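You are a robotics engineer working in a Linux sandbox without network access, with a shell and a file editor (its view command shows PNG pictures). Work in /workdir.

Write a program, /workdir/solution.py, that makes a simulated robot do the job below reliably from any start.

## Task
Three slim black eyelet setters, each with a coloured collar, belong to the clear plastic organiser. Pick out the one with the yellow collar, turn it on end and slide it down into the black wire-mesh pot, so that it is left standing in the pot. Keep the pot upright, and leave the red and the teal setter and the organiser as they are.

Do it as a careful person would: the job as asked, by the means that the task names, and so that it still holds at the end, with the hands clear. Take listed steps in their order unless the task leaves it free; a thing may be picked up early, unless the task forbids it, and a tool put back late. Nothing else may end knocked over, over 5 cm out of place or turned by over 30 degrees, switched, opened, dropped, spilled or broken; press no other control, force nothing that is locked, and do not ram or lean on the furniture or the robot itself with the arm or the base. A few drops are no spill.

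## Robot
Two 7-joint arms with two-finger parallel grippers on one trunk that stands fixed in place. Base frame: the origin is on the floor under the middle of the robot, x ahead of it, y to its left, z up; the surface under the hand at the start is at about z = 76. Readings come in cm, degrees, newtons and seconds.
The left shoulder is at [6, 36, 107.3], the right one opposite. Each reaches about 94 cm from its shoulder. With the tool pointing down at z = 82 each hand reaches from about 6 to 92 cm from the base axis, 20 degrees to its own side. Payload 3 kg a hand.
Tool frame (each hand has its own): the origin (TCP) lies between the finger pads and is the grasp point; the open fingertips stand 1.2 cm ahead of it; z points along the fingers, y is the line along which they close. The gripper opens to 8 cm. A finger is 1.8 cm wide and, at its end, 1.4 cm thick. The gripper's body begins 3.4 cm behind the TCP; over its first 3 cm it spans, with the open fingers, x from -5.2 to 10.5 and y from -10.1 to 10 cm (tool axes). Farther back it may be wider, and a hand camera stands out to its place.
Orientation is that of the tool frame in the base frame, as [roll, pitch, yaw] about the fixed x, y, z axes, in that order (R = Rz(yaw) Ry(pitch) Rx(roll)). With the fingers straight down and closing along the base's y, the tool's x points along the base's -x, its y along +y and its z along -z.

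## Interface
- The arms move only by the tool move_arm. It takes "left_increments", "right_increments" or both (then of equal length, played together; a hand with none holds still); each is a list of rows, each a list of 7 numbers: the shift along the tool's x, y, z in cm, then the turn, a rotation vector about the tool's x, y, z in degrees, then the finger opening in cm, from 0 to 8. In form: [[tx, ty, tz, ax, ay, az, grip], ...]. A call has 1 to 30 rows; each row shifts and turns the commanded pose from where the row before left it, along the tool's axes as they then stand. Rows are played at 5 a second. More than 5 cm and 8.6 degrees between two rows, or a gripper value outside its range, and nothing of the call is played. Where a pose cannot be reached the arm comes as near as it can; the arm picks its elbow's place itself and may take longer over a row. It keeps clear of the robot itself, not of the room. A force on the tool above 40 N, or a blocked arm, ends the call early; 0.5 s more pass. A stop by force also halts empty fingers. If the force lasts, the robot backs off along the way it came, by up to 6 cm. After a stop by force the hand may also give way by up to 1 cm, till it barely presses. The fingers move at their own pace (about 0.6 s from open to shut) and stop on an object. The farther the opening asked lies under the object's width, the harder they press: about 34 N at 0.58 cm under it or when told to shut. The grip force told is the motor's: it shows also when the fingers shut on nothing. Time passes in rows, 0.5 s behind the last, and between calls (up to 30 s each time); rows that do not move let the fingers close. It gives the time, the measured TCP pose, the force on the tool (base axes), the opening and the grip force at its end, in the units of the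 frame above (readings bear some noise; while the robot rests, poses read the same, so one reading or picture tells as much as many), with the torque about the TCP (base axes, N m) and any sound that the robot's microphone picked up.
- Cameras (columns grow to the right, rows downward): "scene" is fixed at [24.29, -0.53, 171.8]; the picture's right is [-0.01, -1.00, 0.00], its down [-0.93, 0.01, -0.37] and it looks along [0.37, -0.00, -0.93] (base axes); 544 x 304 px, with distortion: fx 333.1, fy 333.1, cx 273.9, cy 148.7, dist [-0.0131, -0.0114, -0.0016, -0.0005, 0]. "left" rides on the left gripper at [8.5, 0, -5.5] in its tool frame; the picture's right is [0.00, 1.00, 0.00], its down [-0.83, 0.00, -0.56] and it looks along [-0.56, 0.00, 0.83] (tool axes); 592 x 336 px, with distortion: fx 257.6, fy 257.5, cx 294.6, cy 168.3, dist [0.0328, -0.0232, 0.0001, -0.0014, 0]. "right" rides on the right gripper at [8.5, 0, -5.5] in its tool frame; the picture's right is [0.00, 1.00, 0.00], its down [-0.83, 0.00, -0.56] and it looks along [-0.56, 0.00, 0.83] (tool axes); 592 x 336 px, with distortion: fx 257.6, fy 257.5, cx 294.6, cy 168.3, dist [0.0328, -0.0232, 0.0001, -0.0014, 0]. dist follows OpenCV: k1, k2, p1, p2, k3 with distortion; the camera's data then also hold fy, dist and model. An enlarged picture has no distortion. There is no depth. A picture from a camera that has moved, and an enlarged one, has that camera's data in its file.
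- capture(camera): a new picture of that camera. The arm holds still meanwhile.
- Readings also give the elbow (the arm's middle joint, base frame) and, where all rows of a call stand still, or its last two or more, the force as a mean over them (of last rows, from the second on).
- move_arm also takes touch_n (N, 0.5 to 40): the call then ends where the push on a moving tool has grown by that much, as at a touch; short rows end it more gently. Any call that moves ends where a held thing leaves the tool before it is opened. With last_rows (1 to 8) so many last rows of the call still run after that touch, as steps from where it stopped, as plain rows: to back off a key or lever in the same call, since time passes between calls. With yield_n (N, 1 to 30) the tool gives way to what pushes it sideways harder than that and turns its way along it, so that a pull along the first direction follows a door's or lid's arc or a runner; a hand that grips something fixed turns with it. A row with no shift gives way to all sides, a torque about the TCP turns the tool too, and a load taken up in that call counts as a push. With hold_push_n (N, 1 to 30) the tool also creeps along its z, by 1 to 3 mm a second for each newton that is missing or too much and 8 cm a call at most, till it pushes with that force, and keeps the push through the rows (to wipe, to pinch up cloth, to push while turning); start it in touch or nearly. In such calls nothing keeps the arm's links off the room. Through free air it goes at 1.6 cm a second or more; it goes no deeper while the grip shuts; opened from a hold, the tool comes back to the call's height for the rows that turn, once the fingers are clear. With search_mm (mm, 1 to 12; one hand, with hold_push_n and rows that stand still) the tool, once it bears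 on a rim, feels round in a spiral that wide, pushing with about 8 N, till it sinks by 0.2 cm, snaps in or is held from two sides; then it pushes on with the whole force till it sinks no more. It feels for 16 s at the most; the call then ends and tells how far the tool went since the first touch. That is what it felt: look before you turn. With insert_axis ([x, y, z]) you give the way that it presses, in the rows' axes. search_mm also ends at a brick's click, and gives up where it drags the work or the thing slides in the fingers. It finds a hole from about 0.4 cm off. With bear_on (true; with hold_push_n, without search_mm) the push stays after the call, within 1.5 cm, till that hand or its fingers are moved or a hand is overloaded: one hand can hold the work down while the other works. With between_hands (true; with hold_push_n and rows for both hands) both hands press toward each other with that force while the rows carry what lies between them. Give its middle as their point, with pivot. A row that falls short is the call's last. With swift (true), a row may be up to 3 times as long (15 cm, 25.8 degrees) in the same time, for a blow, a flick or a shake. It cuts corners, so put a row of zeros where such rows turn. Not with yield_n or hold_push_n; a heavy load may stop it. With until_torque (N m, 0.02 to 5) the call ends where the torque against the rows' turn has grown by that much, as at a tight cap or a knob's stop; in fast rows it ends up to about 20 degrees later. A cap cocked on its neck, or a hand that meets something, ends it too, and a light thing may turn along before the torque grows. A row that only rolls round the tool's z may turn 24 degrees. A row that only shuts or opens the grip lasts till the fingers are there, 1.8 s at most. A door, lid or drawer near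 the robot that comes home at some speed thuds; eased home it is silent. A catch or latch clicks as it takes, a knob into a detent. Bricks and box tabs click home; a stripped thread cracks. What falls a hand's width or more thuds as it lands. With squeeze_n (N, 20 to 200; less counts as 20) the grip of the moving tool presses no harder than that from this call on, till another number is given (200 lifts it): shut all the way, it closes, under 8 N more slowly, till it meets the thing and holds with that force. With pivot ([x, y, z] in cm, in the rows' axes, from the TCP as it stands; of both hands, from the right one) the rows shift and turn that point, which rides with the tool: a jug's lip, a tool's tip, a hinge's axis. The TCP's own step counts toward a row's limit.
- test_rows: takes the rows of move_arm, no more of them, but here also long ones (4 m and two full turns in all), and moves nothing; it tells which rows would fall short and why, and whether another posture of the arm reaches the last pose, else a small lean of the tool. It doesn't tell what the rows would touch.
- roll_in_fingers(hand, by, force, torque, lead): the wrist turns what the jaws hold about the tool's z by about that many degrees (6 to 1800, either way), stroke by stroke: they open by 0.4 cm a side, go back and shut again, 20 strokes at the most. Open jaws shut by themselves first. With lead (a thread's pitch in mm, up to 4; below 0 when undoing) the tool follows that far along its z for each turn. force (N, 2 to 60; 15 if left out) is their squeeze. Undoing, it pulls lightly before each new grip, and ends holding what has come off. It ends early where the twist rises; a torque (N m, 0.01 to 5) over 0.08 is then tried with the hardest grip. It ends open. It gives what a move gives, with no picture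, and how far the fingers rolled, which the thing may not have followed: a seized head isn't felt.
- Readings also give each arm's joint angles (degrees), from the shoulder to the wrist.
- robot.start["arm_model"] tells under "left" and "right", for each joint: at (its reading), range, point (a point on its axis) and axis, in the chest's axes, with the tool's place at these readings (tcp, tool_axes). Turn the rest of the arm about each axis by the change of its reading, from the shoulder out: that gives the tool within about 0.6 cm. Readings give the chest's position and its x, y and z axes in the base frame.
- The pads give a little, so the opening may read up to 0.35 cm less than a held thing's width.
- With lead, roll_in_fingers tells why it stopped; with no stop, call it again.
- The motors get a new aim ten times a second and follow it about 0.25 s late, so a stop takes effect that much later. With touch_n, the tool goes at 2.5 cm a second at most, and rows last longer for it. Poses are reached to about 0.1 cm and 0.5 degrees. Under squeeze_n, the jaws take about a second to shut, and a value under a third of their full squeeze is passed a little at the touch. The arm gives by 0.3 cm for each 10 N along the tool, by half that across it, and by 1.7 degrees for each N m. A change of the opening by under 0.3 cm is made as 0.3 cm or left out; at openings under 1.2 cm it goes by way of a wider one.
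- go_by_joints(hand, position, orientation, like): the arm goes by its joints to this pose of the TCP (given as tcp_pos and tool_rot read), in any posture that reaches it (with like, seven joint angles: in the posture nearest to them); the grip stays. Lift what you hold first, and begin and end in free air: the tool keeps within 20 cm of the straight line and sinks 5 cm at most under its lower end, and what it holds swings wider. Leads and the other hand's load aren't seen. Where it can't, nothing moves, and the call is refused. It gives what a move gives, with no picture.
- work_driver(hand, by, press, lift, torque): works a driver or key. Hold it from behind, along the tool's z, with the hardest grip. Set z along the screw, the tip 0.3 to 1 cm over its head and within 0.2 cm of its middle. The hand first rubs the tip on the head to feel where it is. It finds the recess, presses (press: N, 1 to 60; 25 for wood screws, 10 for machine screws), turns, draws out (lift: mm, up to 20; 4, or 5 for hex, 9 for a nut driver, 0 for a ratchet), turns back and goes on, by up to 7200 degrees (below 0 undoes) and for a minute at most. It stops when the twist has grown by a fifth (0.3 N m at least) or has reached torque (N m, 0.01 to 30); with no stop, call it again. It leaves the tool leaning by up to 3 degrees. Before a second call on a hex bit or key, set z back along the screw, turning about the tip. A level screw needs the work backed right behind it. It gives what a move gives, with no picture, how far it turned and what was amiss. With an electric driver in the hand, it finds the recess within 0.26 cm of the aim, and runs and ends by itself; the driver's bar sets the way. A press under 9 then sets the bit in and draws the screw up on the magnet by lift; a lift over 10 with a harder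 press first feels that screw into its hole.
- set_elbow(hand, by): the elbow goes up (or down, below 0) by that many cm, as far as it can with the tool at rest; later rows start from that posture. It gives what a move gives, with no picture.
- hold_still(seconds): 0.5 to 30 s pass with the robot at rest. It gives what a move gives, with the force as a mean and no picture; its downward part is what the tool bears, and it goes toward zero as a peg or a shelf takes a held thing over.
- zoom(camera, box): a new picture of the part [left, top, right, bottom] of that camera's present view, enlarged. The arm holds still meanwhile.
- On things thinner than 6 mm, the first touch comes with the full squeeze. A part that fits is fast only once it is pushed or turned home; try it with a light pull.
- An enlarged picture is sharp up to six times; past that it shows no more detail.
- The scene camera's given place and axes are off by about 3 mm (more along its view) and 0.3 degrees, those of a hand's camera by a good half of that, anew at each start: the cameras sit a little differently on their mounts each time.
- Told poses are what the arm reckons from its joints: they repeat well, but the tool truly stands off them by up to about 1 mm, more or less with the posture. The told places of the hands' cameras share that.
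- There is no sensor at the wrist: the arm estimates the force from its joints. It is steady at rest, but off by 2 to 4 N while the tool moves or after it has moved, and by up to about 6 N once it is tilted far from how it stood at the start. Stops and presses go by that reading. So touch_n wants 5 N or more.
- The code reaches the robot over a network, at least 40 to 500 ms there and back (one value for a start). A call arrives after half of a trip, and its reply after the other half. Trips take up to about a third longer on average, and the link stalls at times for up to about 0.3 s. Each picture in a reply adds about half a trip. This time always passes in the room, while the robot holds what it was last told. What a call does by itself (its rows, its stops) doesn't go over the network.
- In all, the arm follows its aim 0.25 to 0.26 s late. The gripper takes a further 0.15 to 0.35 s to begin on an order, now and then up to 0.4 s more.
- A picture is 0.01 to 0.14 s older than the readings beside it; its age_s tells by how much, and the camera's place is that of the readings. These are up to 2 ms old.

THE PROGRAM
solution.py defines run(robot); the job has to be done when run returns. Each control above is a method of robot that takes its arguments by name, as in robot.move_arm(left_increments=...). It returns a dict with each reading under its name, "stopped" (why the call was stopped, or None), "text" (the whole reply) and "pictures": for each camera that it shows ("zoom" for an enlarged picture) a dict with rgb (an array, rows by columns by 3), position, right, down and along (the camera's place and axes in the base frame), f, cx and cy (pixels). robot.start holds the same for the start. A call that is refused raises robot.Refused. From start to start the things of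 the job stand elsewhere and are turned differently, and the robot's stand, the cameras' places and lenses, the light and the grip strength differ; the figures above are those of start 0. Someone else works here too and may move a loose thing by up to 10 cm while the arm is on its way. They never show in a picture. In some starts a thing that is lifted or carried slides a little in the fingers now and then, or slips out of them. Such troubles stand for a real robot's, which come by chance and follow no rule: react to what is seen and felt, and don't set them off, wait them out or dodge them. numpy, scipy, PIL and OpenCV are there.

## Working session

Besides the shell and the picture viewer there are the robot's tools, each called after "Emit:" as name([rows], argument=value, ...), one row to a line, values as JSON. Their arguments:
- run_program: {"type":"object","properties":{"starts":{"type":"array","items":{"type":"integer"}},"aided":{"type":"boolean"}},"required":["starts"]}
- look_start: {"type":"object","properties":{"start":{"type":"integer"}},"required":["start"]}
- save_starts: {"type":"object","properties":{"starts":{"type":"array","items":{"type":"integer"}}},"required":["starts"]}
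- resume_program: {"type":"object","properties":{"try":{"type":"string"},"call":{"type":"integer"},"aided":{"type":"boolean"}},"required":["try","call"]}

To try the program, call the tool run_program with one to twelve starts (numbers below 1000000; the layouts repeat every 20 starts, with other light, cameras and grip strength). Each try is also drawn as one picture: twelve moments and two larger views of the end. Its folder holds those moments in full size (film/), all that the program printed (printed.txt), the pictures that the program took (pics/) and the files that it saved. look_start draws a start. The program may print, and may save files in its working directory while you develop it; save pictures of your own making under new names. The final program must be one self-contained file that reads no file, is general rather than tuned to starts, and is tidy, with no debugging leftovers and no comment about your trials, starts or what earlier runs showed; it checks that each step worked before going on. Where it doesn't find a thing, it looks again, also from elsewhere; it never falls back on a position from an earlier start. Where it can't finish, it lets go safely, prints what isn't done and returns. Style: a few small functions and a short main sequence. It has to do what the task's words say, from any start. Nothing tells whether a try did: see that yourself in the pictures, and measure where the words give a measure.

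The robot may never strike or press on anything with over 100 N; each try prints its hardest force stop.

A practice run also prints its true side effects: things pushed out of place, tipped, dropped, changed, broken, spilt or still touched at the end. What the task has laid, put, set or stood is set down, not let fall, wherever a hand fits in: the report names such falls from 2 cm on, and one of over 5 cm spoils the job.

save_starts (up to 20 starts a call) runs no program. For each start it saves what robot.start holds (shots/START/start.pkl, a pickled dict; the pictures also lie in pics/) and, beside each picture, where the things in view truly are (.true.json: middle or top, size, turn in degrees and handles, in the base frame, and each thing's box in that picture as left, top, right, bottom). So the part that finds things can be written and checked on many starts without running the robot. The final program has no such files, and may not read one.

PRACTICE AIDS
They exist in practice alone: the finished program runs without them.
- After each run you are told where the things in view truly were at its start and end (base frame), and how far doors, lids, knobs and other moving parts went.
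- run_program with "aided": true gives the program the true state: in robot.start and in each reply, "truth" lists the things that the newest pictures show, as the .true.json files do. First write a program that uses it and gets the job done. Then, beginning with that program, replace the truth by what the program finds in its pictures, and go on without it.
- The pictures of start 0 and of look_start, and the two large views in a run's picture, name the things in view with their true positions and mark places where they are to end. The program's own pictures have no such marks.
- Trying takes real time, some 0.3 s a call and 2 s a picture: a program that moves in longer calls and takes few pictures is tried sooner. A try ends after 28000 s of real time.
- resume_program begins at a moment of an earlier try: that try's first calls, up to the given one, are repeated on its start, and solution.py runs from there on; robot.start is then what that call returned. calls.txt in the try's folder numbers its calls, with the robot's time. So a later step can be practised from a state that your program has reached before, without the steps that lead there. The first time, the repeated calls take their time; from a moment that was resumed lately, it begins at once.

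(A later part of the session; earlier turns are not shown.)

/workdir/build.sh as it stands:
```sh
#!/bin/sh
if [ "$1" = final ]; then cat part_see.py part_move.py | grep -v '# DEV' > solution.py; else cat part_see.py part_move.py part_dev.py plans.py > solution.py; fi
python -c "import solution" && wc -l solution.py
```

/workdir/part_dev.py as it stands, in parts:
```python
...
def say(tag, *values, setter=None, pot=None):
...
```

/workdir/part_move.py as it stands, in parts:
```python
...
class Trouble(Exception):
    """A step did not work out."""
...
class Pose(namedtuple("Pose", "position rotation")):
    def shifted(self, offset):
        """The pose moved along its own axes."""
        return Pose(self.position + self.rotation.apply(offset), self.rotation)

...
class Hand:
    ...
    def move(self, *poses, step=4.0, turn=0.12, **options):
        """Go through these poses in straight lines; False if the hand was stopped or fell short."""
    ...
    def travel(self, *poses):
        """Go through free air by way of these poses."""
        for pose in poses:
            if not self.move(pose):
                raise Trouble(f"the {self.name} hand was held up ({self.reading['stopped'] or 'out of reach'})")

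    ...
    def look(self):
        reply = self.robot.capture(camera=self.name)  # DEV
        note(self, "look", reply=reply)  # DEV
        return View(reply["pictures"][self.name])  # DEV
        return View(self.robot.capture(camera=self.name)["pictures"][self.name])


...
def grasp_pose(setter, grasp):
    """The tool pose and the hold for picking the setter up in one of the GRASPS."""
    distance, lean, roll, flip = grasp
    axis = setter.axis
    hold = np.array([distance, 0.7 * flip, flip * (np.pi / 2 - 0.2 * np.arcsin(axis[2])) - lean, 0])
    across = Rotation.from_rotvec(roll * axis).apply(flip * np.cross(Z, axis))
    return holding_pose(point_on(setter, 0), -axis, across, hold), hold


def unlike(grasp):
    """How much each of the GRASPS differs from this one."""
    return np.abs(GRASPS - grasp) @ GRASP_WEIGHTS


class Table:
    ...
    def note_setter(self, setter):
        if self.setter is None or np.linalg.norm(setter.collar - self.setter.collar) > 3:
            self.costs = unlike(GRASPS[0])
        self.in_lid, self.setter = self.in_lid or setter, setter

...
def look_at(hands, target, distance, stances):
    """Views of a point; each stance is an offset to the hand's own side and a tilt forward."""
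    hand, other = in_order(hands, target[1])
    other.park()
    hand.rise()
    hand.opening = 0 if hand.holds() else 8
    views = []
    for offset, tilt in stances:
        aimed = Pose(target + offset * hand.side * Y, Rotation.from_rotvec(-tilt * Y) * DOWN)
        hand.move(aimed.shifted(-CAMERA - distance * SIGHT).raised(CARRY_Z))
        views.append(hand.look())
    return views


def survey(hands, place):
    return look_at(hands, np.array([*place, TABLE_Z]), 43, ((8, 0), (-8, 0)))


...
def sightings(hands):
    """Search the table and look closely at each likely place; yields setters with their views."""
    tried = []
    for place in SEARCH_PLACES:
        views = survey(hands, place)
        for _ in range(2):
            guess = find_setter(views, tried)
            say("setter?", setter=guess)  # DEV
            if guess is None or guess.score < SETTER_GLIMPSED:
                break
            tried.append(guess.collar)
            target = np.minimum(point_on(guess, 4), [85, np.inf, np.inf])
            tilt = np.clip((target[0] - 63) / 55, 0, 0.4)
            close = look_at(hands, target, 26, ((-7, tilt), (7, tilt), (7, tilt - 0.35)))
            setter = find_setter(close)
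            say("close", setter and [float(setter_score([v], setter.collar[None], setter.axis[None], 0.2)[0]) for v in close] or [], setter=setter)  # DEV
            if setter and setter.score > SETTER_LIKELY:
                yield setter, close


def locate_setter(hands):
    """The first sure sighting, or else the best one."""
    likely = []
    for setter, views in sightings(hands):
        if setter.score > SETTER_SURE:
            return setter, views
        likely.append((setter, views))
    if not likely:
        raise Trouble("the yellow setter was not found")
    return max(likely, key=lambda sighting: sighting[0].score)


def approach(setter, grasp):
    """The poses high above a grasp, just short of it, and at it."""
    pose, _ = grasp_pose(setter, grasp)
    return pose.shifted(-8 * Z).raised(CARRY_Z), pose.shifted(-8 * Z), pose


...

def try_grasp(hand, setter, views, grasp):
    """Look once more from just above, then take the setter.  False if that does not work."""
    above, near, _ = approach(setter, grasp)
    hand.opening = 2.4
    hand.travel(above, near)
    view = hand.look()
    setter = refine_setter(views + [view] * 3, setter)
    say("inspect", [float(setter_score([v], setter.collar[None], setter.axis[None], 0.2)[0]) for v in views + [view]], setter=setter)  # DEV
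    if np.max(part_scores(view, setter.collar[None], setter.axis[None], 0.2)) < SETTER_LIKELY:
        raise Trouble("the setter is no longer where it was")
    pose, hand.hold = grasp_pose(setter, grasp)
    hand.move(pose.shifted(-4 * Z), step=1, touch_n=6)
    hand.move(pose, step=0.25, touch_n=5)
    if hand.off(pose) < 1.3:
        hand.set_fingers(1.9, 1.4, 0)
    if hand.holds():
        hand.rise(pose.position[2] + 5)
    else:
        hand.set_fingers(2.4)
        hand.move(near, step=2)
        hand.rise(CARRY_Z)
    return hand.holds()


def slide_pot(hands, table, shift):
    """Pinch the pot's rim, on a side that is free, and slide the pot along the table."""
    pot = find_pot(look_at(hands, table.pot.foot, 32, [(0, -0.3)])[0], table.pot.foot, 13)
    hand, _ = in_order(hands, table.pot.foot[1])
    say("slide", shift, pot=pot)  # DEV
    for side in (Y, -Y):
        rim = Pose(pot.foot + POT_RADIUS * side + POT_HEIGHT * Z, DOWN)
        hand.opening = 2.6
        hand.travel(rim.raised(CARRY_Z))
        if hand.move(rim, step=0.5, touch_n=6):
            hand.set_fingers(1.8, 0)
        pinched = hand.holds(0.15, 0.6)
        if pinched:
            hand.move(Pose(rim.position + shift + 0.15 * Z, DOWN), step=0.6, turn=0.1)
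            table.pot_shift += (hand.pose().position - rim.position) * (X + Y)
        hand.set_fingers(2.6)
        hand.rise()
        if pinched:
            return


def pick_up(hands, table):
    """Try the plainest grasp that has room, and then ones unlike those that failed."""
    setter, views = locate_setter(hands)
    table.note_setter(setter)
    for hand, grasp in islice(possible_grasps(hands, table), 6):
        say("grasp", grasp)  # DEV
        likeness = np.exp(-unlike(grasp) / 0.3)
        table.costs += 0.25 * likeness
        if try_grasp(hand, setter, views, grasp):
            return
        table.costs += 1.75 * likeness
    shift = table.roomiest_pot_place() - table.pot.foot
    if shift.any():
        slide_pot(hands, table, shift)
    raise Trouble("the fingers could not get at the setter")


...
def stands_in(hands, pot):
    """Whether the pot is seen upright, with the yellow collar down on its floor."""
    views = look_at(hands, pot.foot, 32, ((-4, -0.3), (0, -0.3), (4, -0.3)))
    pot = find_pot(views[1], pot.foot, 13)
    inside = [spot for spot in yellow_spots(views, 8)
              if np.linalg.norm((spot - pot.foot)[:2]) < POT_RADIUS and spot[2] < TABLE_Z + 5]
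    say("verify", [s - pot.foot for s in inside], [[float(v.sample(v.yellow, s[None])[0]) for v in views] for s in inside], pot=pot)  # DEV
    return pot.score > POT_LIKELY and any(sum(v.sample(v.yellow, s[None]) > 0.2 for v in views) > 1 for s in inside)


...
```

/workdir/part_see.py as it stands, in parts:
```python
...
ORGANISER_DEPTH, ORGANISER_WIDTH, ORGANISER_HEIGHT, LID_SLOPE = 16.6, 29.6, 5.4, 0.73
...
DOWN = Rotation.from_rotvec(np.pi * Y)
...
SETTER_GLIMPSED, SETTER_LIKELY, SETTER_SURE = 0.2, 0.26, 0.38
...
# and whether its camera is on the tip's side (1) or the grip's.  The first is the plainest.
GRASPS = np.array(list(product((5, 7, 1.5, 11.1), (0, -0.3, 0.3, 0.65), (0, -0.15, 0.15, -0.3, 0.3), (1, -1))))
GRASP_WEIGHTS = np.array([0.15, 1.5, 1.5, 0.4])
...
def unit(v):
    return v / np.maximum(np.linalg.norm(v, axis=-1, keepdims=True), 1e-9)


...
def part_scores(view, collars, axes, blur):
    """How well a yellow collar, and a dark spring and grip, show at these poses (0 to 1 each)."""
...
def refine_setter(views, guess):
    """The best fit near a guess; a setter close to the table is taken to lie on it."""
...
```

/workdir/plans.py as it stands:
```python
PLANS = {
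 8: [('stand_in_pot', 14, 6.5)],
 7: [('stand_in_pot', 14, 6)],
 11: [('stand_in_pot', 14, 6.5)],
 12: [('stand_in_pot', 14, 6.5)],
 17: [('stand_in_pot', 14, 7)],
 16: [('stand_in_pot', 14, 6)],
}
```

```bash
cd /workdir && grep ' move' runs/021_start74/log.txt | cut -c1-50 | sed -n 4,13p && python - <<'E'
s=open('part_move.py').read()
def rep(a,b):
    global s
    assert s.count(a)==1,(a,s.count(a))
    s=s.replace(a,b)
rep('''    """Views of a point; each stance is an offset to the hand's own side and a tilt forward."""''',
'''    """Views of a point.  Each stance is an offset to the hand's own side, a tilt forward, and a
    swing to that side round the lid's slope; swung views cancel the error of the camera's mount."""''')
rep('''    for offset, tilt in stances:
        aimed = Pose(target + offset * hand.side * Y, Rotation.from_rotvec(-tilt * Y) * DOWN)
''','''    for offset, tilt, swing in stances:
        swung = Rotation.from_rotvec(-swing * hand.side * unit(X + LID_SLOPE * Z))
        aimed = Pose(target + offset * hand.side * Y, swung * Rotation.from_rotvec(-tilt * Y) * DOWN)
''')
rep("43, ((8, 0), (-8, 0)))","43, ((8, 0, 0), (-8, 0, 0)))")
rep("((-7, tilt), (7, tilt), (7, tilt - 0.35))","((0, tilt, -0.1), (0, tilt, 0.7), (0, tilt - 0.35, 0.4))")
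rep("[(0, -0.3)]","[(0, -0.3, 0)]")
rep("((-4, -0.3), (0, -0.3), (4, -0.3))","[(offset, -0.3, 0) for offset in (-4, 0, 4)]")
rep('''    """Search the table and look closely at each likely place; yields setters with their views."""''','''    """Search the table, look closely at each likely place and yield what looks like the setter."""''')
rep("                yield setter, close\n","                yield setter\n")
rep('''    for setter, views in sightings(hands):
        if setter.score > SETTER_SURE:
            return setter, views
        likely.append((setter, views))
''','''    for setter in sightings(hands):
        if setter.score > SETTER_SURE:
            return setter
        likely.append(setter)
''')
rep("    return max(likely, key=lambda sighting: sighting[0].score)","    return max(likely, key=lambda setter: setter.score)")
a=s.index('def try_grasp('); b=s.index('    hand.move(pose.shifted(-4 * Z), step=1, touch_n=6)')
s=s[:a]+'''def try_grasp(hand, setter, grasp):
    """Look once more from just above, centre the fingers and take the setter.  False if that fails."""
    above, near, pose = approach(setter, grasp)
    hand.opening = 2.4
    hand.travel(above, near)
    view = hand.look()
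    seen = refine_setter([view], setter)
    say("inspect", setter=seen)  # DEV
    if np.max(part_scores(view, seen.collar[None], seen.axis[None], 0.2)) < SETTER_LIKELY:
        raise Trouble("the setter is no longer where it was")
    centred, hand.hold = grasp_pose(seen, grasp)
    pose = pose.shifted(pose.rotation.inv().apply(centred.position - pose.position) * Y)
'''+s[b:]
rep('''    setter, views = locate_setter(hands)
    table.note_setter(setter)
''','''    table.note_setter(locate_setter(hands))
''')
rep("if try_grasp(hand, setter, views, grasp):","if try_grasp(hand, table.setter, grasp):")
rep('''    """The tool pose and the hold for picking the setter up in one of the GRASPS."""
    distance, lean, roll, flip = grasp
    axis = setter.axis
    hold = np.array([distance, 0.7 * flip, flip * (np.pi / 2 - 0.2 * np.arcsin(axis[2])) - lean, 0])
''','''    """The tool pose and the hold for picking the setter up in one of the GRASPS.  On a slope
    the fingers stop shorter: the lid is only propped up, and must not be pressed on."""
    distance, lean, roll, flip = grasp
    axis = setter.axis
    depth = np.clip(0.5 + abs(axis[2]), 0.7, 1.0)
    hold = np.array([distance, depth * flip, flip * (np.pi / 2 - 0.2 * np.arcsin(axis[2])) - lean, 0])
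''')
rep("            self.costs = unlike(GRASPS[0])\n","            self.costs = unlike(GRASPS[0]) + 10 * np.abs(GRASPS[:, 2] * setter.axis[2])\n")
open('part_move.py','w').write(s)
s=open('part_see.py').read()
rep("product((5, 7, 1.5, 11.1),","product((5, 4.2, 7, 1.5, 11.1),")
open('part_see.py','w').write(s)
s=open('plans.py').read()
s=s[:s.index('PLANS = {')]+"""PLANS = {
 0: [('carry', 1, -2)],
 2: [('carry', 1, -3)],
 5: [('carry', 1, -4)],
}
"""
open('plans.py','w').write(s)
E
./build.sh
```

```text
 11.1 l move [74.9, -6.7, 95.4] err 0.64 1.0 w 8.0
 13.3 l move [74.7, -3.5, 95.2] err 0.07 0.3 w 8.0
 15.6 l move [74.5, 0.7, 95.7] err 0.07 0.5 w 8.0 
 17.8 l move [74.7, 5.0, 95.2] err 0.04 0.6 w 8.0 
 19.8 l move [75.4, 8.1, 95.0] err 0.05 0.4 w 8.0 
 22.6 l move [76.8, 11.6, 95.0] err 0.08 0.5 w 8.0
 24.9 l move [80.4, 8.0, 97.7] err 0.09 0.2 w 8.0 
 27.4 l move [79.4, 1.6, 98.7] err 0.91 3.2 w 8.0 
 29.8 l move [79.3, 1.5, 98.7] err 4.98 17.3 w 8.0
 32.5 l move [83.3, 0.8, 91.6] err 0.17 0.1 w 2.39
791 solution.py
```

```bash
cd /workdir && cat part_see.py && cat plans.py && cat build.sh
```

```text
"""Stand the yellow-collared eyelet setter in the wire-mesh pot.

One hand picks the setter up by its middle and passes it to the other, which takes
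it end-on by its grip, lowers it to the pot's floor and lets go.  Lengths are in cm.
"""
from collections import namedtuple
from contextlib import suppress
from itertools import islice, product

import cv2
import numpy as np
from scipy import ndimage
from scipy.spatial.transform import Rotation

TABLE_Z = 76.0
POT_RADIUS, POT_HEIGHT, POT_FLOOR = 3.9, 9.8, 0.35
ORGANISER_DEPTH, ORGANISER_WIDTH, ORGANISER_HEIGHT, LID_SLOPE = 16.6, 29.6, 5.4, 0.73
# The setter's parts: from and to (measured from its tip), and radius.
COLLAR, SPRING, GRIP = (0.8, 2.85, 0.69), (3.3, 9.3, 0.47), (9.7, 11.8, 0.69)
COLLAR_AT, LENGTH = 1.82, 12.5
X, Y, Z = np.eye(3)

DOWN = Rotation.from_rotvec(np.pi * Y)
CAMERA, SIGHT = np.array([8.5, 0, -5.5]), np.array([-0.56, 0, 0.83])
# Points on the gripper's body, camera and fingers, and in the space that they sweep on the way down.
GRIPPER = np.array([[x, y, -3.4] for x in np.linspace(-5.2, 10.5, 7) for y in range(-10, 11, 2)
                    if x < 5.3 or abs(y) < 5] + [[x, y, -1] for x in (-0.9, 0.9) for y in (-3, 3)])
SWEPT = np.vstack([GRIPPER - back * Z for back in range(0, 13, 3)])
CARRY_Z, CLEAR_Z = 95.0, 100.0
SEARCH_PLACES = (73, 6), (51, -10), (52, 20), (73, -20), (59, -34), (73, 30)
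POT_LIKELY, POT_SURE = 0.42, 0.56
SETTER_GLIMPSED, SETTER_LIKELY, SETTER_SURE = 0.2, 0.26, 0.38
MOST_ROUNDS, MOST_SETBACKS = 40, 12

# A hold is the distance from the tip, the depth in the jaws, the angle from the tool's z
# to the tip and the offset sideways.
END_HOLD = np.array([11.2, 0, 0, 0])
# A grasp is the distance from the tip, the hand's lean along the setter, its lean sideways,
# and whether its camera is on the tip's side (1) or the grip's.  The first is the plainest.
GRASPS = np.array(list(product((5, 4.2, 7, 1.5, 11.1), (0, -0.3, 0.3, 0.65), (0, -0.15, 0.15, -0.3, 0.3), (1, -1))))
GRASP_WEIGHTS = np.array([0.15, 1.5, 1.5, 0.4])

Setter = namedtuple("Setter", "collar axis score")  # the axis runs from tip to grip
Pot = namedtuple("Pot", "foot score")


def unit(v):
    return v / np.maximum(np.linalg.norm(v, axis=-1, keepdims=True), 1e-9)


def point_on(setter, distance):
    """The point of the setter's axis at this distance from its tip."""
    return setter.collar + (distance - COLLAR_AT) * setter.axis


def ring(radius, count):
    angle = np.arange(count) * 2 * np.pi / count
    return radius * np.stack([np.cos(angle), np.sin(angle), 0 * angle], -1)


# ---------------------------------------------------------------- seeing

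class View:
    """A picture with its camera, as maps of log brightness, blackness, texture and yellowness."""

    def __init__(self, picture):
        self.position = np.asarray(picture["position"], float)
        self.axes = np.array([picture[k] for k in ("right", "down", "along")], float)
        self.focal = np.array([picture["f"], picture.get("fy", picture["f"])])
        self.centre = np.array([picture["cx"], picture["cy"]])
        self.k1, self.k2 = picture.get("dist", (0, 0))[:2]
        log = np.log(cv2.GaussianBlur(picture["rgb"].astype(np.float32), (0, 0), 0.6) + 5)
        self.light = log.mean(axis=2)
        self.black = np.clip((np.median(self.light) - self.light - 0.1) / 0.7, 0, 1)
        detail = np.abs(self.light - cv2.GaussianBlur(self.light, (0, 0), 1.2))
        self.texture = np.tanh(cv2.GaussianBlur(detail, (0, 0), 1.0) / 0.1)
        tint = log[..., :2] - log[..., 1:]
        tint -= np.clip(np.median(tint, axis=(0, 1)), -0.05, 0.1)
        red, yellow = tint[..., 0], tint[..., 1]
        self.yellow = (np.clip((yellow - 0.1) / 0.35, 0, 1)
                       * np.clip(2 - np.abs(red - 0.23 * yellow) / 0.09, 0, 1)
                       * np.clip((self.light - 3.3) / 0.4, 0, 1))

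    def sample(self, image, points):
        """The image's values at points of the room; NaN outside the picture."""
        local = (points - self.position) @ self.axes.T
        flat = local[..., :2] / np.maximum(local[..., 2:], 1e-3)
        r2 = np.minimum((flat ** 2).sum(-1, keepdims=True), 2)
        pixel = flat * (1 + self.k1 * r2 + self.k2 * r2 ** 2) * self.focal + self.centre
        return ndimage.map_coordinates(image, [pixel[..., 1], pixel[..., 0]], order=1, cval=np.nan)

    def ray(self, pixel):
        flat = (pixel - self.centre) / self.focal
        r2 = flat @ flat
        return unit(np.append(flat / (1 + self.k1 * r2 + self.k2 * r2 ** 2), 1) @ self.axes)

    def pixel_size(self, points):
        return np.linalg.norm(points - self.position, axis=-1, keepdims=True) / self.focal[0]


def outline_step(view, image, collars, axes, part, blur):
    """Image just inside minus just outside the outline of a part, for many poses at once."""
    start, end, radius = part
    middle = collars + ((start + end) / 2 - COLLAR_AT) * axes
    sight = unit(middle - view.position)
    side = unit(np.cross(axes, sight))
    ahead = np.cross(sight, side)
    bulge = np.cross(side, axes) * np.sign(-(axes * sight).sum(-1, keepdims=True))
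    half = (end - start) / 2 * axes
    gap = np.maximum(1.2 * view.pixel_size(middle), blur)
    places = [(k * half + s * radius * side, s * side)
              for k in np.linspace(-0.75, 0.75, 3 if part != SPRING else 9) for s in (-1, 1)]
    if part != SPRING:
        places += [(e * (half + 0.8 * radius * bulge) + s * 0.55 * radius * side, e * ahead)
                   for e in (-1, 1) for s in (-1, 1)]
    edge, normal = np.moveaxis(np.array(places), 1, 0)
    return np.nan_to_num(view.sample(image, middle + edge - np.minimum(gap, radius) * normal)
                         - view.sample(image, middle + edge + gap * normal))


def part_scores(view, collars, axes, blur):
    """How well a yellow collar, and a dark spring and grip, show at these poses (0 to 1 each)."""
    collar = outline_step(view, view.yellow, collars, axes, COLLAR, blur).mean(0)
    spring, grip = (np.tanh(-outline_step(view, view.light, collars, axes, part, blur) / 0.4).mean(0)
                    for part in (SPRING, GRIP))
    black = outline_step(view, view.black, collars, axes, GRIP, blur).mean(0)
    coils = outline_step(view, view.texture, collars, axes, SPRING, blur + 0.3).mean(0)
    return np.maximum(collar, 0), np.maximum(0.15 * spring + 0.45 * coils + 0.2 * grip + 0.3 * black, 0)


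def setter_score(views, collars, axes, blur):
    collar, body = np.moveaxis([part_scores(v, collars, axes, blur) for v in views], 1, 0)
    return ((collar + body) / 4 + collar * body / 2).mean(0)


def climb(score, guess, spread, rounds=20):
    """The parameters near a guess that maximise score(parameters, blur), and their score."""
    random = np.random.default_rng(0)
    best, cover = np.asarray(guess, float), np.diag(np.square(spread))
    for blur in np.geomspace(0.45, 0.03, rounds):
        tries = np.vstack([best, random.multivariate_normal(best, cover, 400)])
        elite = tries[np.argsort(score(tries, blur))[-40:]]
        cover = 0.8 * np.cov(elite.T) + 0.25 * cover
        best = elite.mean(0)
    return best, float(score(best[None], 0.2)[0])


def refine_setter(views, guess):
    """The best fit near a guess; a setter close to the table is taken to lie on it."""
    def score(poses, blur):
        return setter_score(views, poses[:, :3], unit(poses[:, 3:]), blur)
    pose, spread = np.append(guess.collar, guess.axis), np.repeat([0.4, 0.07], 3)
    if all(point_on(guess, end)[2] < TABLE_Z + 2 for end in (0, LENGTH)):
        pose[2::3], spread[2::3] = (TABLE_Z + COLLAR[2], 0), 0
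    pose, value = climb(score, pose, spread)
    return Setter(pose[:3], unit(pose[3:]), value)


def yellow_spots(views, count):
    """Places over the work area at which the views agree on a yellow spot of a collar's size."""
    spots = []
    for view in views:
        yellow = cv2.GaussianBlur(view.yellow, (0, 0), 1.2)
        labels, n = ndimage.label(yellow > 0.4)
        for row, column in ndimage.center_of_mass(yellow, labels, range(1, n + 1)):
            ray = view.ray(np.array([column, row]))
            line = view.position + np.arange(6, 120, 0.4)[:, None] * ray
            line = line[np.all(np.abs(line - [60, -2, TABLE_Z + 7]) < [31, 40, 7], axis=1)]
            if len(line) == 0:
                continue
            value = 0
            for other in views:
                core, around = (other.sample(other.yellow, line[:, None] + ring(r, 8) @ other.axes)
                                for r in (0.35, 1.8))
                value += np.sqrt(np.maximum(np.nan_to_num(core.mean(1) - 1.5 * around.mean(1)), 0))
            spots.append((value.max(), line[value.argmax()]))
    kept = []
    for _, spot in sorted(spots, key=lambda s: -s[0]):
        if all(np.linalg.norm(spot - other) > 1 for other in kept):
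            kept.append(spot)
    return kept[:count]


def find_setter(views, ignore=()):
    """The best-fitting setter in these views, or None."""
    height = np.linspace(-1, 1, 2000)
    turn = np.arange(2000) * np.pi * (3 - np.sqrt(5))
    axes = np.stack([np.cos(turn), np.sin(turn), 0 * turn], -1) * np.sqrt(1 - height ** 2)[:, None]
    axes[:, 2] = height
    guesses = []
    for spot in yellow_spots(views, 12):
        if all(np.linalg.norm(spot - place) > 2 for place in ignore):
            value = setter_score(views, spot[None], axes, 0.5)
            value[spot[2] + (LENGTH - COLLAR_AT) * height < TABLE_Z - 1] = 0
            guesses.append(Setter(spot, axes[value.argmax()], value.max()))
    fits = [refine_setter(views, g) for g in sorted(guesses, key=lambda g: -g.score)[:3]]
    return max(fits, key=lambda fit: fit.score, default=None)


def pot_score(view, feet, blur):
    """From 0 to 1: a thin dark rim above a dark round floor, for pots at these places."""
    def light(radius, height):
        outward = ring(1, 32)
        return view.sample(view.light, feet[:, None] + radius * outward + height * Z)

    def darker(dark, bright):
        return np.nan_to_num(np.tanh((bright - dark) / 0.3)).mean(1)

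    gap = (0.25 + np.maximum(blur, 1.2 * view.pixel_size(feet)))[:, None]
    rim = light(POT_RADIUS, POT_HEIGHT - 0.3)
    outer = darker(rim, light(POT_RADIUS + gap, POT_HEIGHT - 0.3))
    inner = darker(rim, light(POT_RADIUS - gap, POT_HEIGHT - 0.3))
    floor = darker(light(POT_RADIUS - gap / 2, POT_FLOOR), light(POT_RADIUS + gap, POT_FLOOR))
    middle = darker(light(POT_RADIUS / 2, POT_FLOOR), light(POT_RADIUS * 2, POT_FLOOR))
    return (np.maximum(outer, 0) * np.maximum(floor + middle, 0) / 2) ** 0.5 * 0.7 + 0.6 * inner


def find_pot(view, middle, reach):
    """The best-fitting pot within reach of a point."""
    def score(places, blur):
        return pot_score(view, np.column_stack([places, np.full(len(places), TABLE_Z)]), blur)
    steps = np.arange(-reach, reach, 0.5)
    grid = np.stack(np.meshgrid(middle[0] + steps, middle[1] + steps), -1)
    guess = grid.reshape(-1, 2)[np.argmax([score(row, 0.4) for row in grid])]
    place, value = climb(score, guess, [0.3, 0.3], rounds=6)
    return Pot(np.append(place, TABLE_Z), value)


def fit_held(views, tool, guess):
    """The setter's pose in the fingers.  The pads leave it free to slide along its axis and to
    turn between them."""
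    def poses(holds):
        ahead = np.sin(holds[:, 2:3]) * X + np.cos(holds[:, 2:3]) * Z
        collars = (holds[:, :1] - COLLAR_AT) * ahead + holds[:, 1:2] * np.cross(ahead, Y) + holds[:, 3:] * Y
        return tool.shifted(collars).position, -tool.rotation.apply(ahead)

    def score(holds, blur):
        seen = sum(sum(part_scores(v, *poses(holds), blur)) for v in views)
        return seen - 0.03 * (((holds - guess) / [1.0, 0.15, 0.12, 0.5]) ** 2).sum(1)
    hold, value = climb(score, guess, [0.8, 0.15, 0.2, 0.15])
    collar, axis = poses(hold[None])
    return Setter(collar[0], axis[0], value), hold
PLANS = {
 0: [('carry', 1, -2)],
 2: [('carry', 1, -3)],
 5: [('carry', 1, -4)],
}
#!/bin/sh
if [ "$1" = final ]; then cat part_see.py part_move.py | grep -v '# DEV' > solution.py; else cat part_see.py part_move.py part_dev.py plans.py > solution.py; fi
python -c "import solution" && wc -l solution.py
```

```bash
cd /workdir && cat part_move.py
```

```text
# ---------------------------------------------------------------- moving

class Trouble(Exception):
    """A step did not work out."""


class Slip(Trouble):
    """The setter has left the fingers."""


class Pose(namedtuple("Pose", "position rotation")):
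    def shifted(self, offset):
        """The pose moved along its own axes."""
        return Pose(self.position + self.rotation.apply(offset), self.rotation)

    def raised(self, height):
        return Pose(self.position + max(0, height - self.position[2]) * Z, self.rotation)


class Hand:
    """One arm with its fingers and its camera.  Both hands share the newest reading."""

    def __init__(self, robot, name, reading):
        self.robot, self.name, self.reading = robot, name, reading
        self.side = 1 if name == "left" else -1
        self.opening, self.hold = 8.0, None

    def pose(self):
        turn = Rotation.from_euler("xyz", self.reading[self.name + "_tool_rot"], degrees=True)
        return Pose(np.array(self.reading[self.name + "_tcp_pos"]), turn)

    def holds(self, least=0.6, most=1.8):
        """Whether the fingers are shut on the setter, or on a thing of some other thickness."""
        return self.opening == 0 and least < self.reading[self.name + "_grip_width"] < most

    def off(self, pose):
        return np.linalg.norm(self.pose().position - pose.position)

    def unwound(self, pose):
        """A pose as position, lean and yaw, with the yaw counted within the wrist's range."""
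        turn = pose.rotation * DOWN.inv()
        least = -np.pi - 1.4 * self.side
        yaw = least + (2 * np.arctan2(*turn.as_quat()[2:]) - least) % (2 * np.pi)
        lean = (turn * Rotation.from_rotvec(-yaw * Z)).as_rotvec()
        return np.array([*pose.position, *lean[:2], yaw])

    def rows(self, poses, step, turn):
        """Rows that lead straight from pose to pose, in steps of so many cm and radians."""
        path = self.unwound(self.pose())[None]
        for goal in map(self.unwound, poses):
            count = np.linalg.norm((goal - path[-1]).reshape(2, 3), axis=1) / [step, turn]
            path = np.vstack([path[:-1], np.linspace(path[-1], goal, int(count.max()) + 2)])
        facing = Rotation.from_rotvec(path[:, 3:] * (X + Y)) * Rotation.from_rotvec(path[:, 3:] * Z) * DOWN
        shifts = facing[:-1].inv().apply(np.diff(path[:, :3], axis=0))
        turns = np.degrees((facing[:-1].inv() * facing[1:]).as_rotvec())
        return np.column_stack([shifts, turns, np.full(len(turns), self.opening)]).tolist()

    def reaches(self, *poses):
        reply = self.robot.test_rows(**{self.name + "_increments": self.rows(poses, 30, 0.6)})
        if "every row is in reach" not in reply["text"]: say("NOREACH", self.name, reply["text"][:200].replace("\n", " "))  # DEV
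        return "every row is in reach" in reply["text"]

    def play(self, rows, **options):
        self.reading.update(self.robot.move_arm(**{self.name + "_increments": rows}, **options))

    def move(self, *poses, step=4.0, turn=0.12, **options):
        """Go through these poses in straight lines; False if the hand was stopped or fell short."""
        dev_before(self, poses, step, turn, options)  # DEV
        rows, held = self.rows(poses, step, turn), self.holds()
        for first in range(0, len(rows), 30):
            self.play(rows[first:first + 30], **options)
            note(self, "move", *poses[-1])  # DEV
            if held and not self.holds():
                raise Slip("the setter slipped out of the fingers")
            if self.reading["stopped"]:
                return False
        return self.off(poses[-1]) < 1

    def travel(self, *poses):
        """Go through free air by way of these poses."""
        for pose in poses:
            if not self.move(pose):
                raise Trouble(f"the {self.name} hand was held up ({self.reading['stopped'] or 'out of reach'})")

    def rise(self, height=CLEAR_Z):
        if self.pose().position[2] < height - 1:
            self.move(self.pose().raised(height), step=2)

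    def park(self):
        aside = Pose(np.array([40, 40 * self.side, CLEAR_Z + 6]), DOWN)
        if self.off(aside) > 1:
            self.rise()
            self.travel(aside)

    def set_fingers(self, *openings):
        """Move the fingers through these openings in turn."""
        self.opening = openings[-1]
        self.play([[0] * 6 + [float(opening)] for opening in (*openings, self.opening)])
        note(self, "fingers")  # DEV

    def look(self):
        reply = self.robot.capture(camera=self.name)  # DEV
        note(self, "look", reply=reply)  # DEV
        return View(reply["pictures"][self.name])  # DEV
        return View(self.robot.capture(camera=self.name)["pictures"][self.name])


def in_order(hands, y=0):
    """The loaded hand first, or else the one on this side of the table."""
    return sorted(hands, key=lambda hand: (not hand.holds(), -hand.side * (y + 5)))


def holding_pose(tip, ahead, across, hold):
    """The tool pose for a setter that is held so, has its tip here and points ahead,
    with the fingers closing along across."""
    distance, depth, angle, aside = hold
    across = unit(across)
    frame = Rotation.from_matrix(np.column_stack([np.cross(across, ahead), across, ahead]))
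    return Pose(tip - frame.apply([-depth, aside, distance]), frame * Rotation.from_rotvec(-angle * Y))


def grasp_pose(setter, grasp):
    """The tool pose and the hold for picking the setter up in one of the GRASPS.  On a slope
    the fingers stop shorter: the lid is only propped up, and must not be pressed on."""
    distance, lean, roll, flip = grasp
    axis = setter.axis
    depth = np.clip(0.5 + abs(axis[2]), 0.7, 1.0)
    hold = np.array([distance, depth * flip, flip * (np.pi / 2 - 0.2 * np.arcsin(axis[2])) - lean, 0])
    across = Rotation.from_rotvec(roll * axis).apply(flip * np.cross(Z, axis))
    return holding_pose(point_on(setter, 0), -axis, across, hold), hold


def unlike(grasp):
    """How much each of the GRASPS differs from this one."""
    return np.abs(GRASPS - grasp) @ GRASP_WEIGHTS


class Table:
    """What is known of the table: the pot and how far the hands have slid it, the setter as it lay
    in the organiser's lid and as it was last seen, and how unpromising each grasp is on it there."""

    def __init__(self):
        self.pot = self.in_lid = self.setter = self.costs = None
        self.pot_shift = np.zeros(3)

    def note_setter(self, setter):
        if self.setter is None or np.linalg.norm(setter.collar - self.setter.collar) > 3:
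            self.costs = unlike(GRASPS[0]) + 10 * np.abs(GRASPS[:, 2] * setter.axis[2])
        self.in_lid, self.setter = self.in_lid or setter, setter

    def organiser_top(self, points):
        """The height of the organiser, or of its sloping lid, under these points; 0 beside it."""
        tip, uphill = point_on(self.in_lid, 0), unit(self.in_lid.axis * (X + Y))
        behind, left = (points - tip) @ uphill, (points - tip) @ np.cross(Z, uphill)
        top = TABLE_Z + ORGANISER_HEIGHT + LID_SLOPE * np.maximum(behind - 2, 0)
        return np.where((behind > -ORGANISER_DEPTH) & (np.abs(left - 3.8) < ORGANISER_WIDTH / 2), top, 0)

    def clear_grasps(self, foot):
        """Which grasps keep the gripper off the table, the organiser and a pot at this place."""
        points = np.array([grasp_pose(self.setter, grasp)[0].shifted(SWEPT).position for grasp in GRASPS])
        over_pot = np.linalg.norm((points - foot)[..., :2], axis=-1) < POT_RADIUS + 0.6
        ground = np.maximum(TABLE_Z + POT_HEIGHT * over_pot, self.organiser_top(points))
        return np.all(points[..., 2] > ground + 0.3, axis=1)

    def roomiest_pot_place(self):
        """The pot's place, or one on the bare table away from the setter that suits the fingers better."""
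        foot = self.pot.foot
        away = min(((foot - point_on(self.setter, d)) * (X + Y) for d in range(13)), key=np.linalg.norm)
        places = [place for place in foot + ring(11, 12) if (place - foot) @ away >= 0 and abs(place[1]) < 39
                  and 21 < (point_on(self.in_lid, 0) - place)[0] < 40]
        return max([foot] + places, key=lambda place: self.clear_grasps(place) @ np.exp(-self.costs))

    def open_place(self, height):
        """A point over the bare front of the table, well away from the organiser and the pot."""
        y = self.pot.foot[1]
        y = max(y + 24, 4) if y < 3 else min(y - 24, -14)
        return np.array([np.clip(self.in_lid.collar[0] - 33, 42, 50), y, TABLE_Z + height])


# ---------------------------------------------------------------- the steps

def look_at(hands, target, distance, stances):
    """Views of a point.  Each stance is an offset to the hand's own side, a tilt forward, and a
    swing to that side round the lid's slope; swung views cancel the error of the camera's mount."""
    hand, other = in_order(hands, target[1])
    other.park()
    hand.rise()
    hand.opening = 0 if hand.holds() else 8
    views = []
    for offset, tilt, swing in stances:
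        swung = Rotation.from_rotvec(-swing * hand.side * unit(X + LID_SLOPE * Z))
        aimed = Pose(target + offset * hand.side * Y, swung * Rotation.from_rotvec(-tilt * Y) * DOWN)
        hand.move(aimed.shifted(-CAMERA - distance * SIGHT).raised(CARRY_Z))
        views.append(hand.look())
    return views


def survey(hands, place):
    return look_at(hands, np.array([*place, TABLE_Z]), 43, ((8, 0, 0), (-8, 0, 0)))


def locate_pot(hands, pot):
    """Search the table for the pot, beginning where it last stood, if that is known."""
    for place in ([pot.foot[:2]] if pot else []) + sorted(SEARCH_PLACES):
        pot = max((find_pot(view, view.position + 17 * X, 26) for view in survey(hands, place)),
                  key=lambda fit: fit.score)
        say("pot?", pot=pot)  # DEV
        if pot.score > POT_SURE:
            return pot
    raise Trouble("no upright pot was found")


def sightings(hands):
    """Search the table, look closely at each likely place and yield what looks like the setter."""
    tried = []
    for place in SEARCH_PLACES:
        views = survey(hands, place)
        for _ in range(2):
            guess = find_setter(views, tried)
            say("setter?", setter=guess)  # DEV
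            if guess is None or guess.score < SETTER_GLIMPSED:
                break
            tried.append(guess.collar)
            target = np.minimum(point_on(guess, 4), [85, np.inf, np.inf])
            tilt = np.clip((target[0] - 63) / 55, 0, 0.4)
            close = look_at(hands, target, 26, ((0, tilt, -0.1), (0, tilt, 0.7), (0, tilt - 0.35, 0.4)))
            setter = find_setter(close)
            say("close", setter and [float(setter_score([v], setter.collar[None], setter.axis[None], 0.2)[0]) for v in close] or [], setter=setter)  # DEV
            if setter and setter.score > SETTER_LIKELY:
                yield setter


def locate_setter(hands):
    """The first sure sighting, or else the best one."""
    likely = []
    for setter in sightings(hands):
        if setter.score > SETTER_SURE:
            return setter
        likely.append(setter)
    if not likely:
        raise Trouble("the yellow setter was not found")
    return max(likely, key=lambda setter: setter.score)


def approach(setter, grasp):
    """The poses high above a grasp, just short of it, and at it."""
    pose, _ = grasp_pose(setter, grasp)
    return pose.shifted(-8 * Z).raised(CARRY_Z), pose.shifted(-8 * Z), pose


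def possible_grasps(hands, table):
    """Yields the grasps that have room, the most promising first, each with a hand that reaches it."""
    untried = table.clear_grasps(table.pot.foot)
    say("clear", untried.sum())  # DEV
    while untried.any():
        best = np.where(untried, table.costs, np.inf).argmin()
        untried[best] = False
        poses = approach(table.setter, GRASPS[best])
        pair = in_order(hands, poses[-1].position[1])
        for hand, other in (pair, pair[::-1]):
            other.park()
            if hand.reaches(*poses):
                yield hand, GRASPS[best]
                break


def try_grasp(hand, setter, grasp):
    """Look once more from just above, centre the fingers and take the setter.  False if that fails."""
    above, near, pose = approach(setter, grasp)
    hand.opening = 2.4
    hand.travel(above, near)
    view = hand.look()
    seen = refine_setter([view], setter)
    say("inspect", setter=seen)  # DEV
    if np.max(part_scores(view, seen.collar[None], seen.axis[None], 0.2)) < SETTER_LIKELY:
        raise Trouble("the setter is no longer where it was")
    centred, hand.hold = grasp_pose(seen, grasp)
    pose = pose.shifted(pose.rotation.inv().apply(centred.position - pose.position) * Y)
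    hand.move(pose.shifted(-4 * Z), step=1, touch_n=6)
    hand.move(pose, step=0.25, touch_n=5)
    if hand.off(pose) < 1.3:
        hand.set_fingers(1.9, 1.4, 0)
    if hand.holds():
        hand.rise(pose.position[2] + 5)
    else:
        hand.set_fingers(2.4)
        hand.move(near, step=2)
        hand.rise(CARRY_Z)
    return hand.holds()


def slide_pot(hands, table, shift):
    """Pinch the pot's rim, on a side that is free, and slide the pot along the table."""
    pot = find_pot(look_at(hands, table.pot.foot, 32, [(0, -0.3, 0)])[0], table.pot.foot, 13)
    hand, _ = in_order(hands, table.pot.foot[1])
    say("slide", shift, pot=pot)  # DEV
    for side in (Y, -Y):
        rim = Pose(pot.foot + POT_RADIUS * side + POT_HEIGHT * Z, DOWN)
        hand.opening = 2.6
        hand.travel(rim.raised(CARRY_Z))
        if hand.move(rim, step=0.5, touch_n=6):
            hand.set_fingers(1.8, 0)
        pinched = hand.holds(0.15, 0.6)
        if pinched:
            hand.move(Pose(rim.position + shift + 0.15 * Z, DOWN), step=0.6, turn=0.1)
            table.pot_shift += (hand.pose().position - rim.position) * (X + Y)
        hand.set_fingers(2.6)
        hand.rise()
        if pinched:
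            return


def pick_up(hands, table):
    """Try the plainest grasp that has room, and then ones unlike those that failed."""
    table.note_setter(locate_setter(hands))
    for hand, grasp in islice(possible_grasps(hands, table), 6):
        say("grasp", grasp)  # DEV
        likeness = np.exp(-unlike(grasp) / 0.3)
        table.costs += 0.25 * likeness
        if try_grasp(hand, table.setter, grasp):
            return
        table.costs += 1.75 * likeness
    shift = table.roomiest_pot_place() - table.pot.foot
    if shift.any():
        slide_pot(hands, table, shift)
    raise Trouble("the fingers could not get at the setter")


def carry(hand, table, goal):
    """Take the setter to a pose over the bare table.  It crosses the organiser low and crosswise,
    so that it cannot fall down into one of the long compartments."""
    here = hand.pose()
    if table.organiser_top(here.position):
        yaw = hand.unwound(here)[5]
        turn = np.clip(hand.unwound(goal)[5] - yaw, -np.pi / 2, np.pi / 2) * (abs(np.cos(yaw)) > 0.7)
        crosswise = here.rotation * Rotation.from_rotvec(-turn * Z)
        hand.move(Pose(here.position - 2 * X, crosswise).raised(TABLE_Z + 13),
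                  Pose(goal.position, crosswise).raised(CARRY_Z), turn=0.42, swift=True)
    hand.rise(CARRY_Z)
    hand.travel(goal)


def lay_down(hand, table):
    """Put the setter on the bare table, as flat as the hold allows."""
    angle = hand.hold[2]
    ahead = unit(hand.side * Y * (1 if angle > -0.6 else -1) - max(0, 0.9 - abs(angle)) * Z)
    tip = table.open_place(0) + 6 * ahead * Y
    above, near, below = (holding_pose(tip + up * Z, ahead, hand.side * X, hand.hold) for up in (18, 3, -1))
    carry(hand, table, above)
    hand.travel(near)
    hand.move(below, step=0.25, touch_n=5)
    hand.set_fingers(3)
    hand.move(hand.pose().shifted(-4 * Z), step=2)
    hand.rise()


def hand_over(giver, taker, table):
    """Pass the setter on, so that it points out of the taker's fingers."""
    ahead = unit(giver.side * Y - Z)
    tip = table.open_place(20) + 6 * ahead
    carry(giver, table, holding_pose(tip, ahead, np.cross(ahead, Z), giver.hold))
    pose = holding_pose(tip, ahead, np.cross(X, ahead), END_HOLD)
    taker.opening, views = 4.4, []
    for offset in ([4, -6.4 * giver.side, -4], [8, -2 * giver.side, -6]):
        taker.travel(pose.shifted(offset))
        views.append(taker.look())
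    setter, giver.hold = fit_held(views, giver.pose(), giver.hold)
    say("held", giver.hold, setter=setter)  # DEV
    pose = holding_pose(point_on(setter, 0), -setter.axis, np.cross(setter.axis, X), END_HOLD)
    if giver.holds() and taker.move(pose.shifted(-4 * Z)) and taker.move(pose, step=0.5, touch_n=6):
        taker.set_fingers(0)
    if taker.holds():
        taker.hold = END_HOLD
        giver.set_fingers(4)
        giver.travel(giver.pose().shifted(-14 * Z))
        giver.park()
    else:
        taker.set_fingers(4.4)
        taker.move(pose.shifted(-8 * Z))
        taker.park()


def standing_pose(hand, foot, height):
    """The tool pose that has the setter's tip this high over the pot's floor, and the setter
    leaning a little, so that it settles against the far rim."""
    return holding_pose(foot + 0.5 * X + (POT_FLOOR + height) * Z, -unit(Z + 0.1 * X), Y, hand.hold)


def stand_in_pot(hand, pot):
    hand.travel(Pose(hand.pose().position + 2 * Z, DOWN))
    for _ in range(4):
        hand.travel(standing_pose(hand, pot.foot, POT_HEIGHT + 3))
        view = hand.look()
        _, hand.hold = fit_held([view], hand.pose(), END_HOLD)
        say("held", hand.hold, setter=_)  # DEV
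        pot = find_pot(view, pot.foot, 13)
        say("over", pot=pot)  # DEV
        if pot.score < POT_LIKELY:
            raise Trouble("the pot is no longer where it was")
        if hand.off(standing_pose(hand, pot.foot, POT_HEIGHT + 3)) < 0.9:
            break
    else:
        raise Trouble("the setter could not be brought over the pot")
    free = hand.move(standing_pose(hand, pot.foot, 2), step=0.5, touch_n=6)
    around = find_pot(hand.look(), pot.foot, 13)
    say("around", pot=around)  # DEV
    if not free or np.linalg.norm(around.foot - pot.foot) > 1.2:
        raise Trouble("the setter did not go into the pot")
    if hand.move(standing_pose(hand, pot.foot, -2), step=0.2, touch_n=5):
        raise Trouble("the pot's floor was not felt")
    hand.set_fingers(2.6)
    hand.rise()


def stands_in(hands, pot):
    """Whether the pot is seen upright, with the yellow collar down on its floor."""
    views = look_at(hands, pot.foot, 32, [(offset, -0.3, 0) for offset in (-4, 0, 4)])
    pot = find_pot(views[1], pot.foot, 13)
    inside = [spot for spot in yellow_spots(views, 8)
              if np.linalg.norm((spot - pot.foot)[:2]) < POT_RADIUS and spot[2] < TABLE_Z + 5]
    say("verify", [s - pot.foot for s in inside], [[float(v.sample(v.yellow, s[None])[0]) for v in views] for s in inside], pot=pot)  # DEV
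    return pot.score > POT_LIKELY and any(sum(v.sample(v.yellow, s[None]) > 0.2 for v in views) > 1 for s in inside)


def move_setter(hands, table):
    """Take the job on from wherever it stands.  A setter that is held awkwardly, or by the
    wrong hand, is laid down to be picked up afresh."""
    if not any(hand.holds() for hand in hands):
        pick_up(hands, table)
    hand, other = in_order(hands)
    if hand.hold[0] < 6 and hand.hold[2] > 1.2 and other.side * table.pot.foot[1] > -12:
        hand_over(hand, other, table)
    hand, _ = in_order(hands)
    if not hand.holds():
        raise Slip("the setter slipped out of the fingers")
    if abs(hand.hold[2]) < 0.6:
        stand_in_pot(hand, table.pot)
    else:
        lay_down(hand, table)


def withdraw(hands, table):
    """Leave both hands empty, open and clear of the table."""
    for hand in in_order(hands):
        with suppress(Trouble, hand.robot.Refused):
            if hand.holds():
                lay_down(hand, table)
            hand.park()


def finished(hands, table):
    """Look at how things stand and take the next step; True if nothing was left to do."""
    table.pot = locate_pot(hands, table.pot)
    if any(hand.holds() for hand in hands) or not stands_in(hands, table.pot):
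        move_setter(hands, table)
    elif np.linalg.norm(table.pot_shift) > 2:
        slide_pot(hands, table, -table.pot_shift)
    else:
        return True
    return False


def run(robot):
    reading = dict(robot.start)
    hands = Hand(robot, "left", reading), Hand(robot, "right", reading)
    note(hands[0], "look", reply=robot.start)  # DEV
    table, done, setbacks = Table(), False, 0
    for _ in range(MOST_ROUNDS):
        try:
            done = finished(hands, table)
        except (Trouble, robot.Refused) as trouble:
            print("Looking afresh:", trouble)
            say("TROUBLE", str(trouble))  # DEV
            setbacks += not isinstance(trouble, Slip)
        if done or setbacks > MOST_SETBACKS:
            break
    withdraw(hands, table)
    print("Done." if done else "Not done: the yellow setter was not seen standing in the pot, in the pot's own place.")
```

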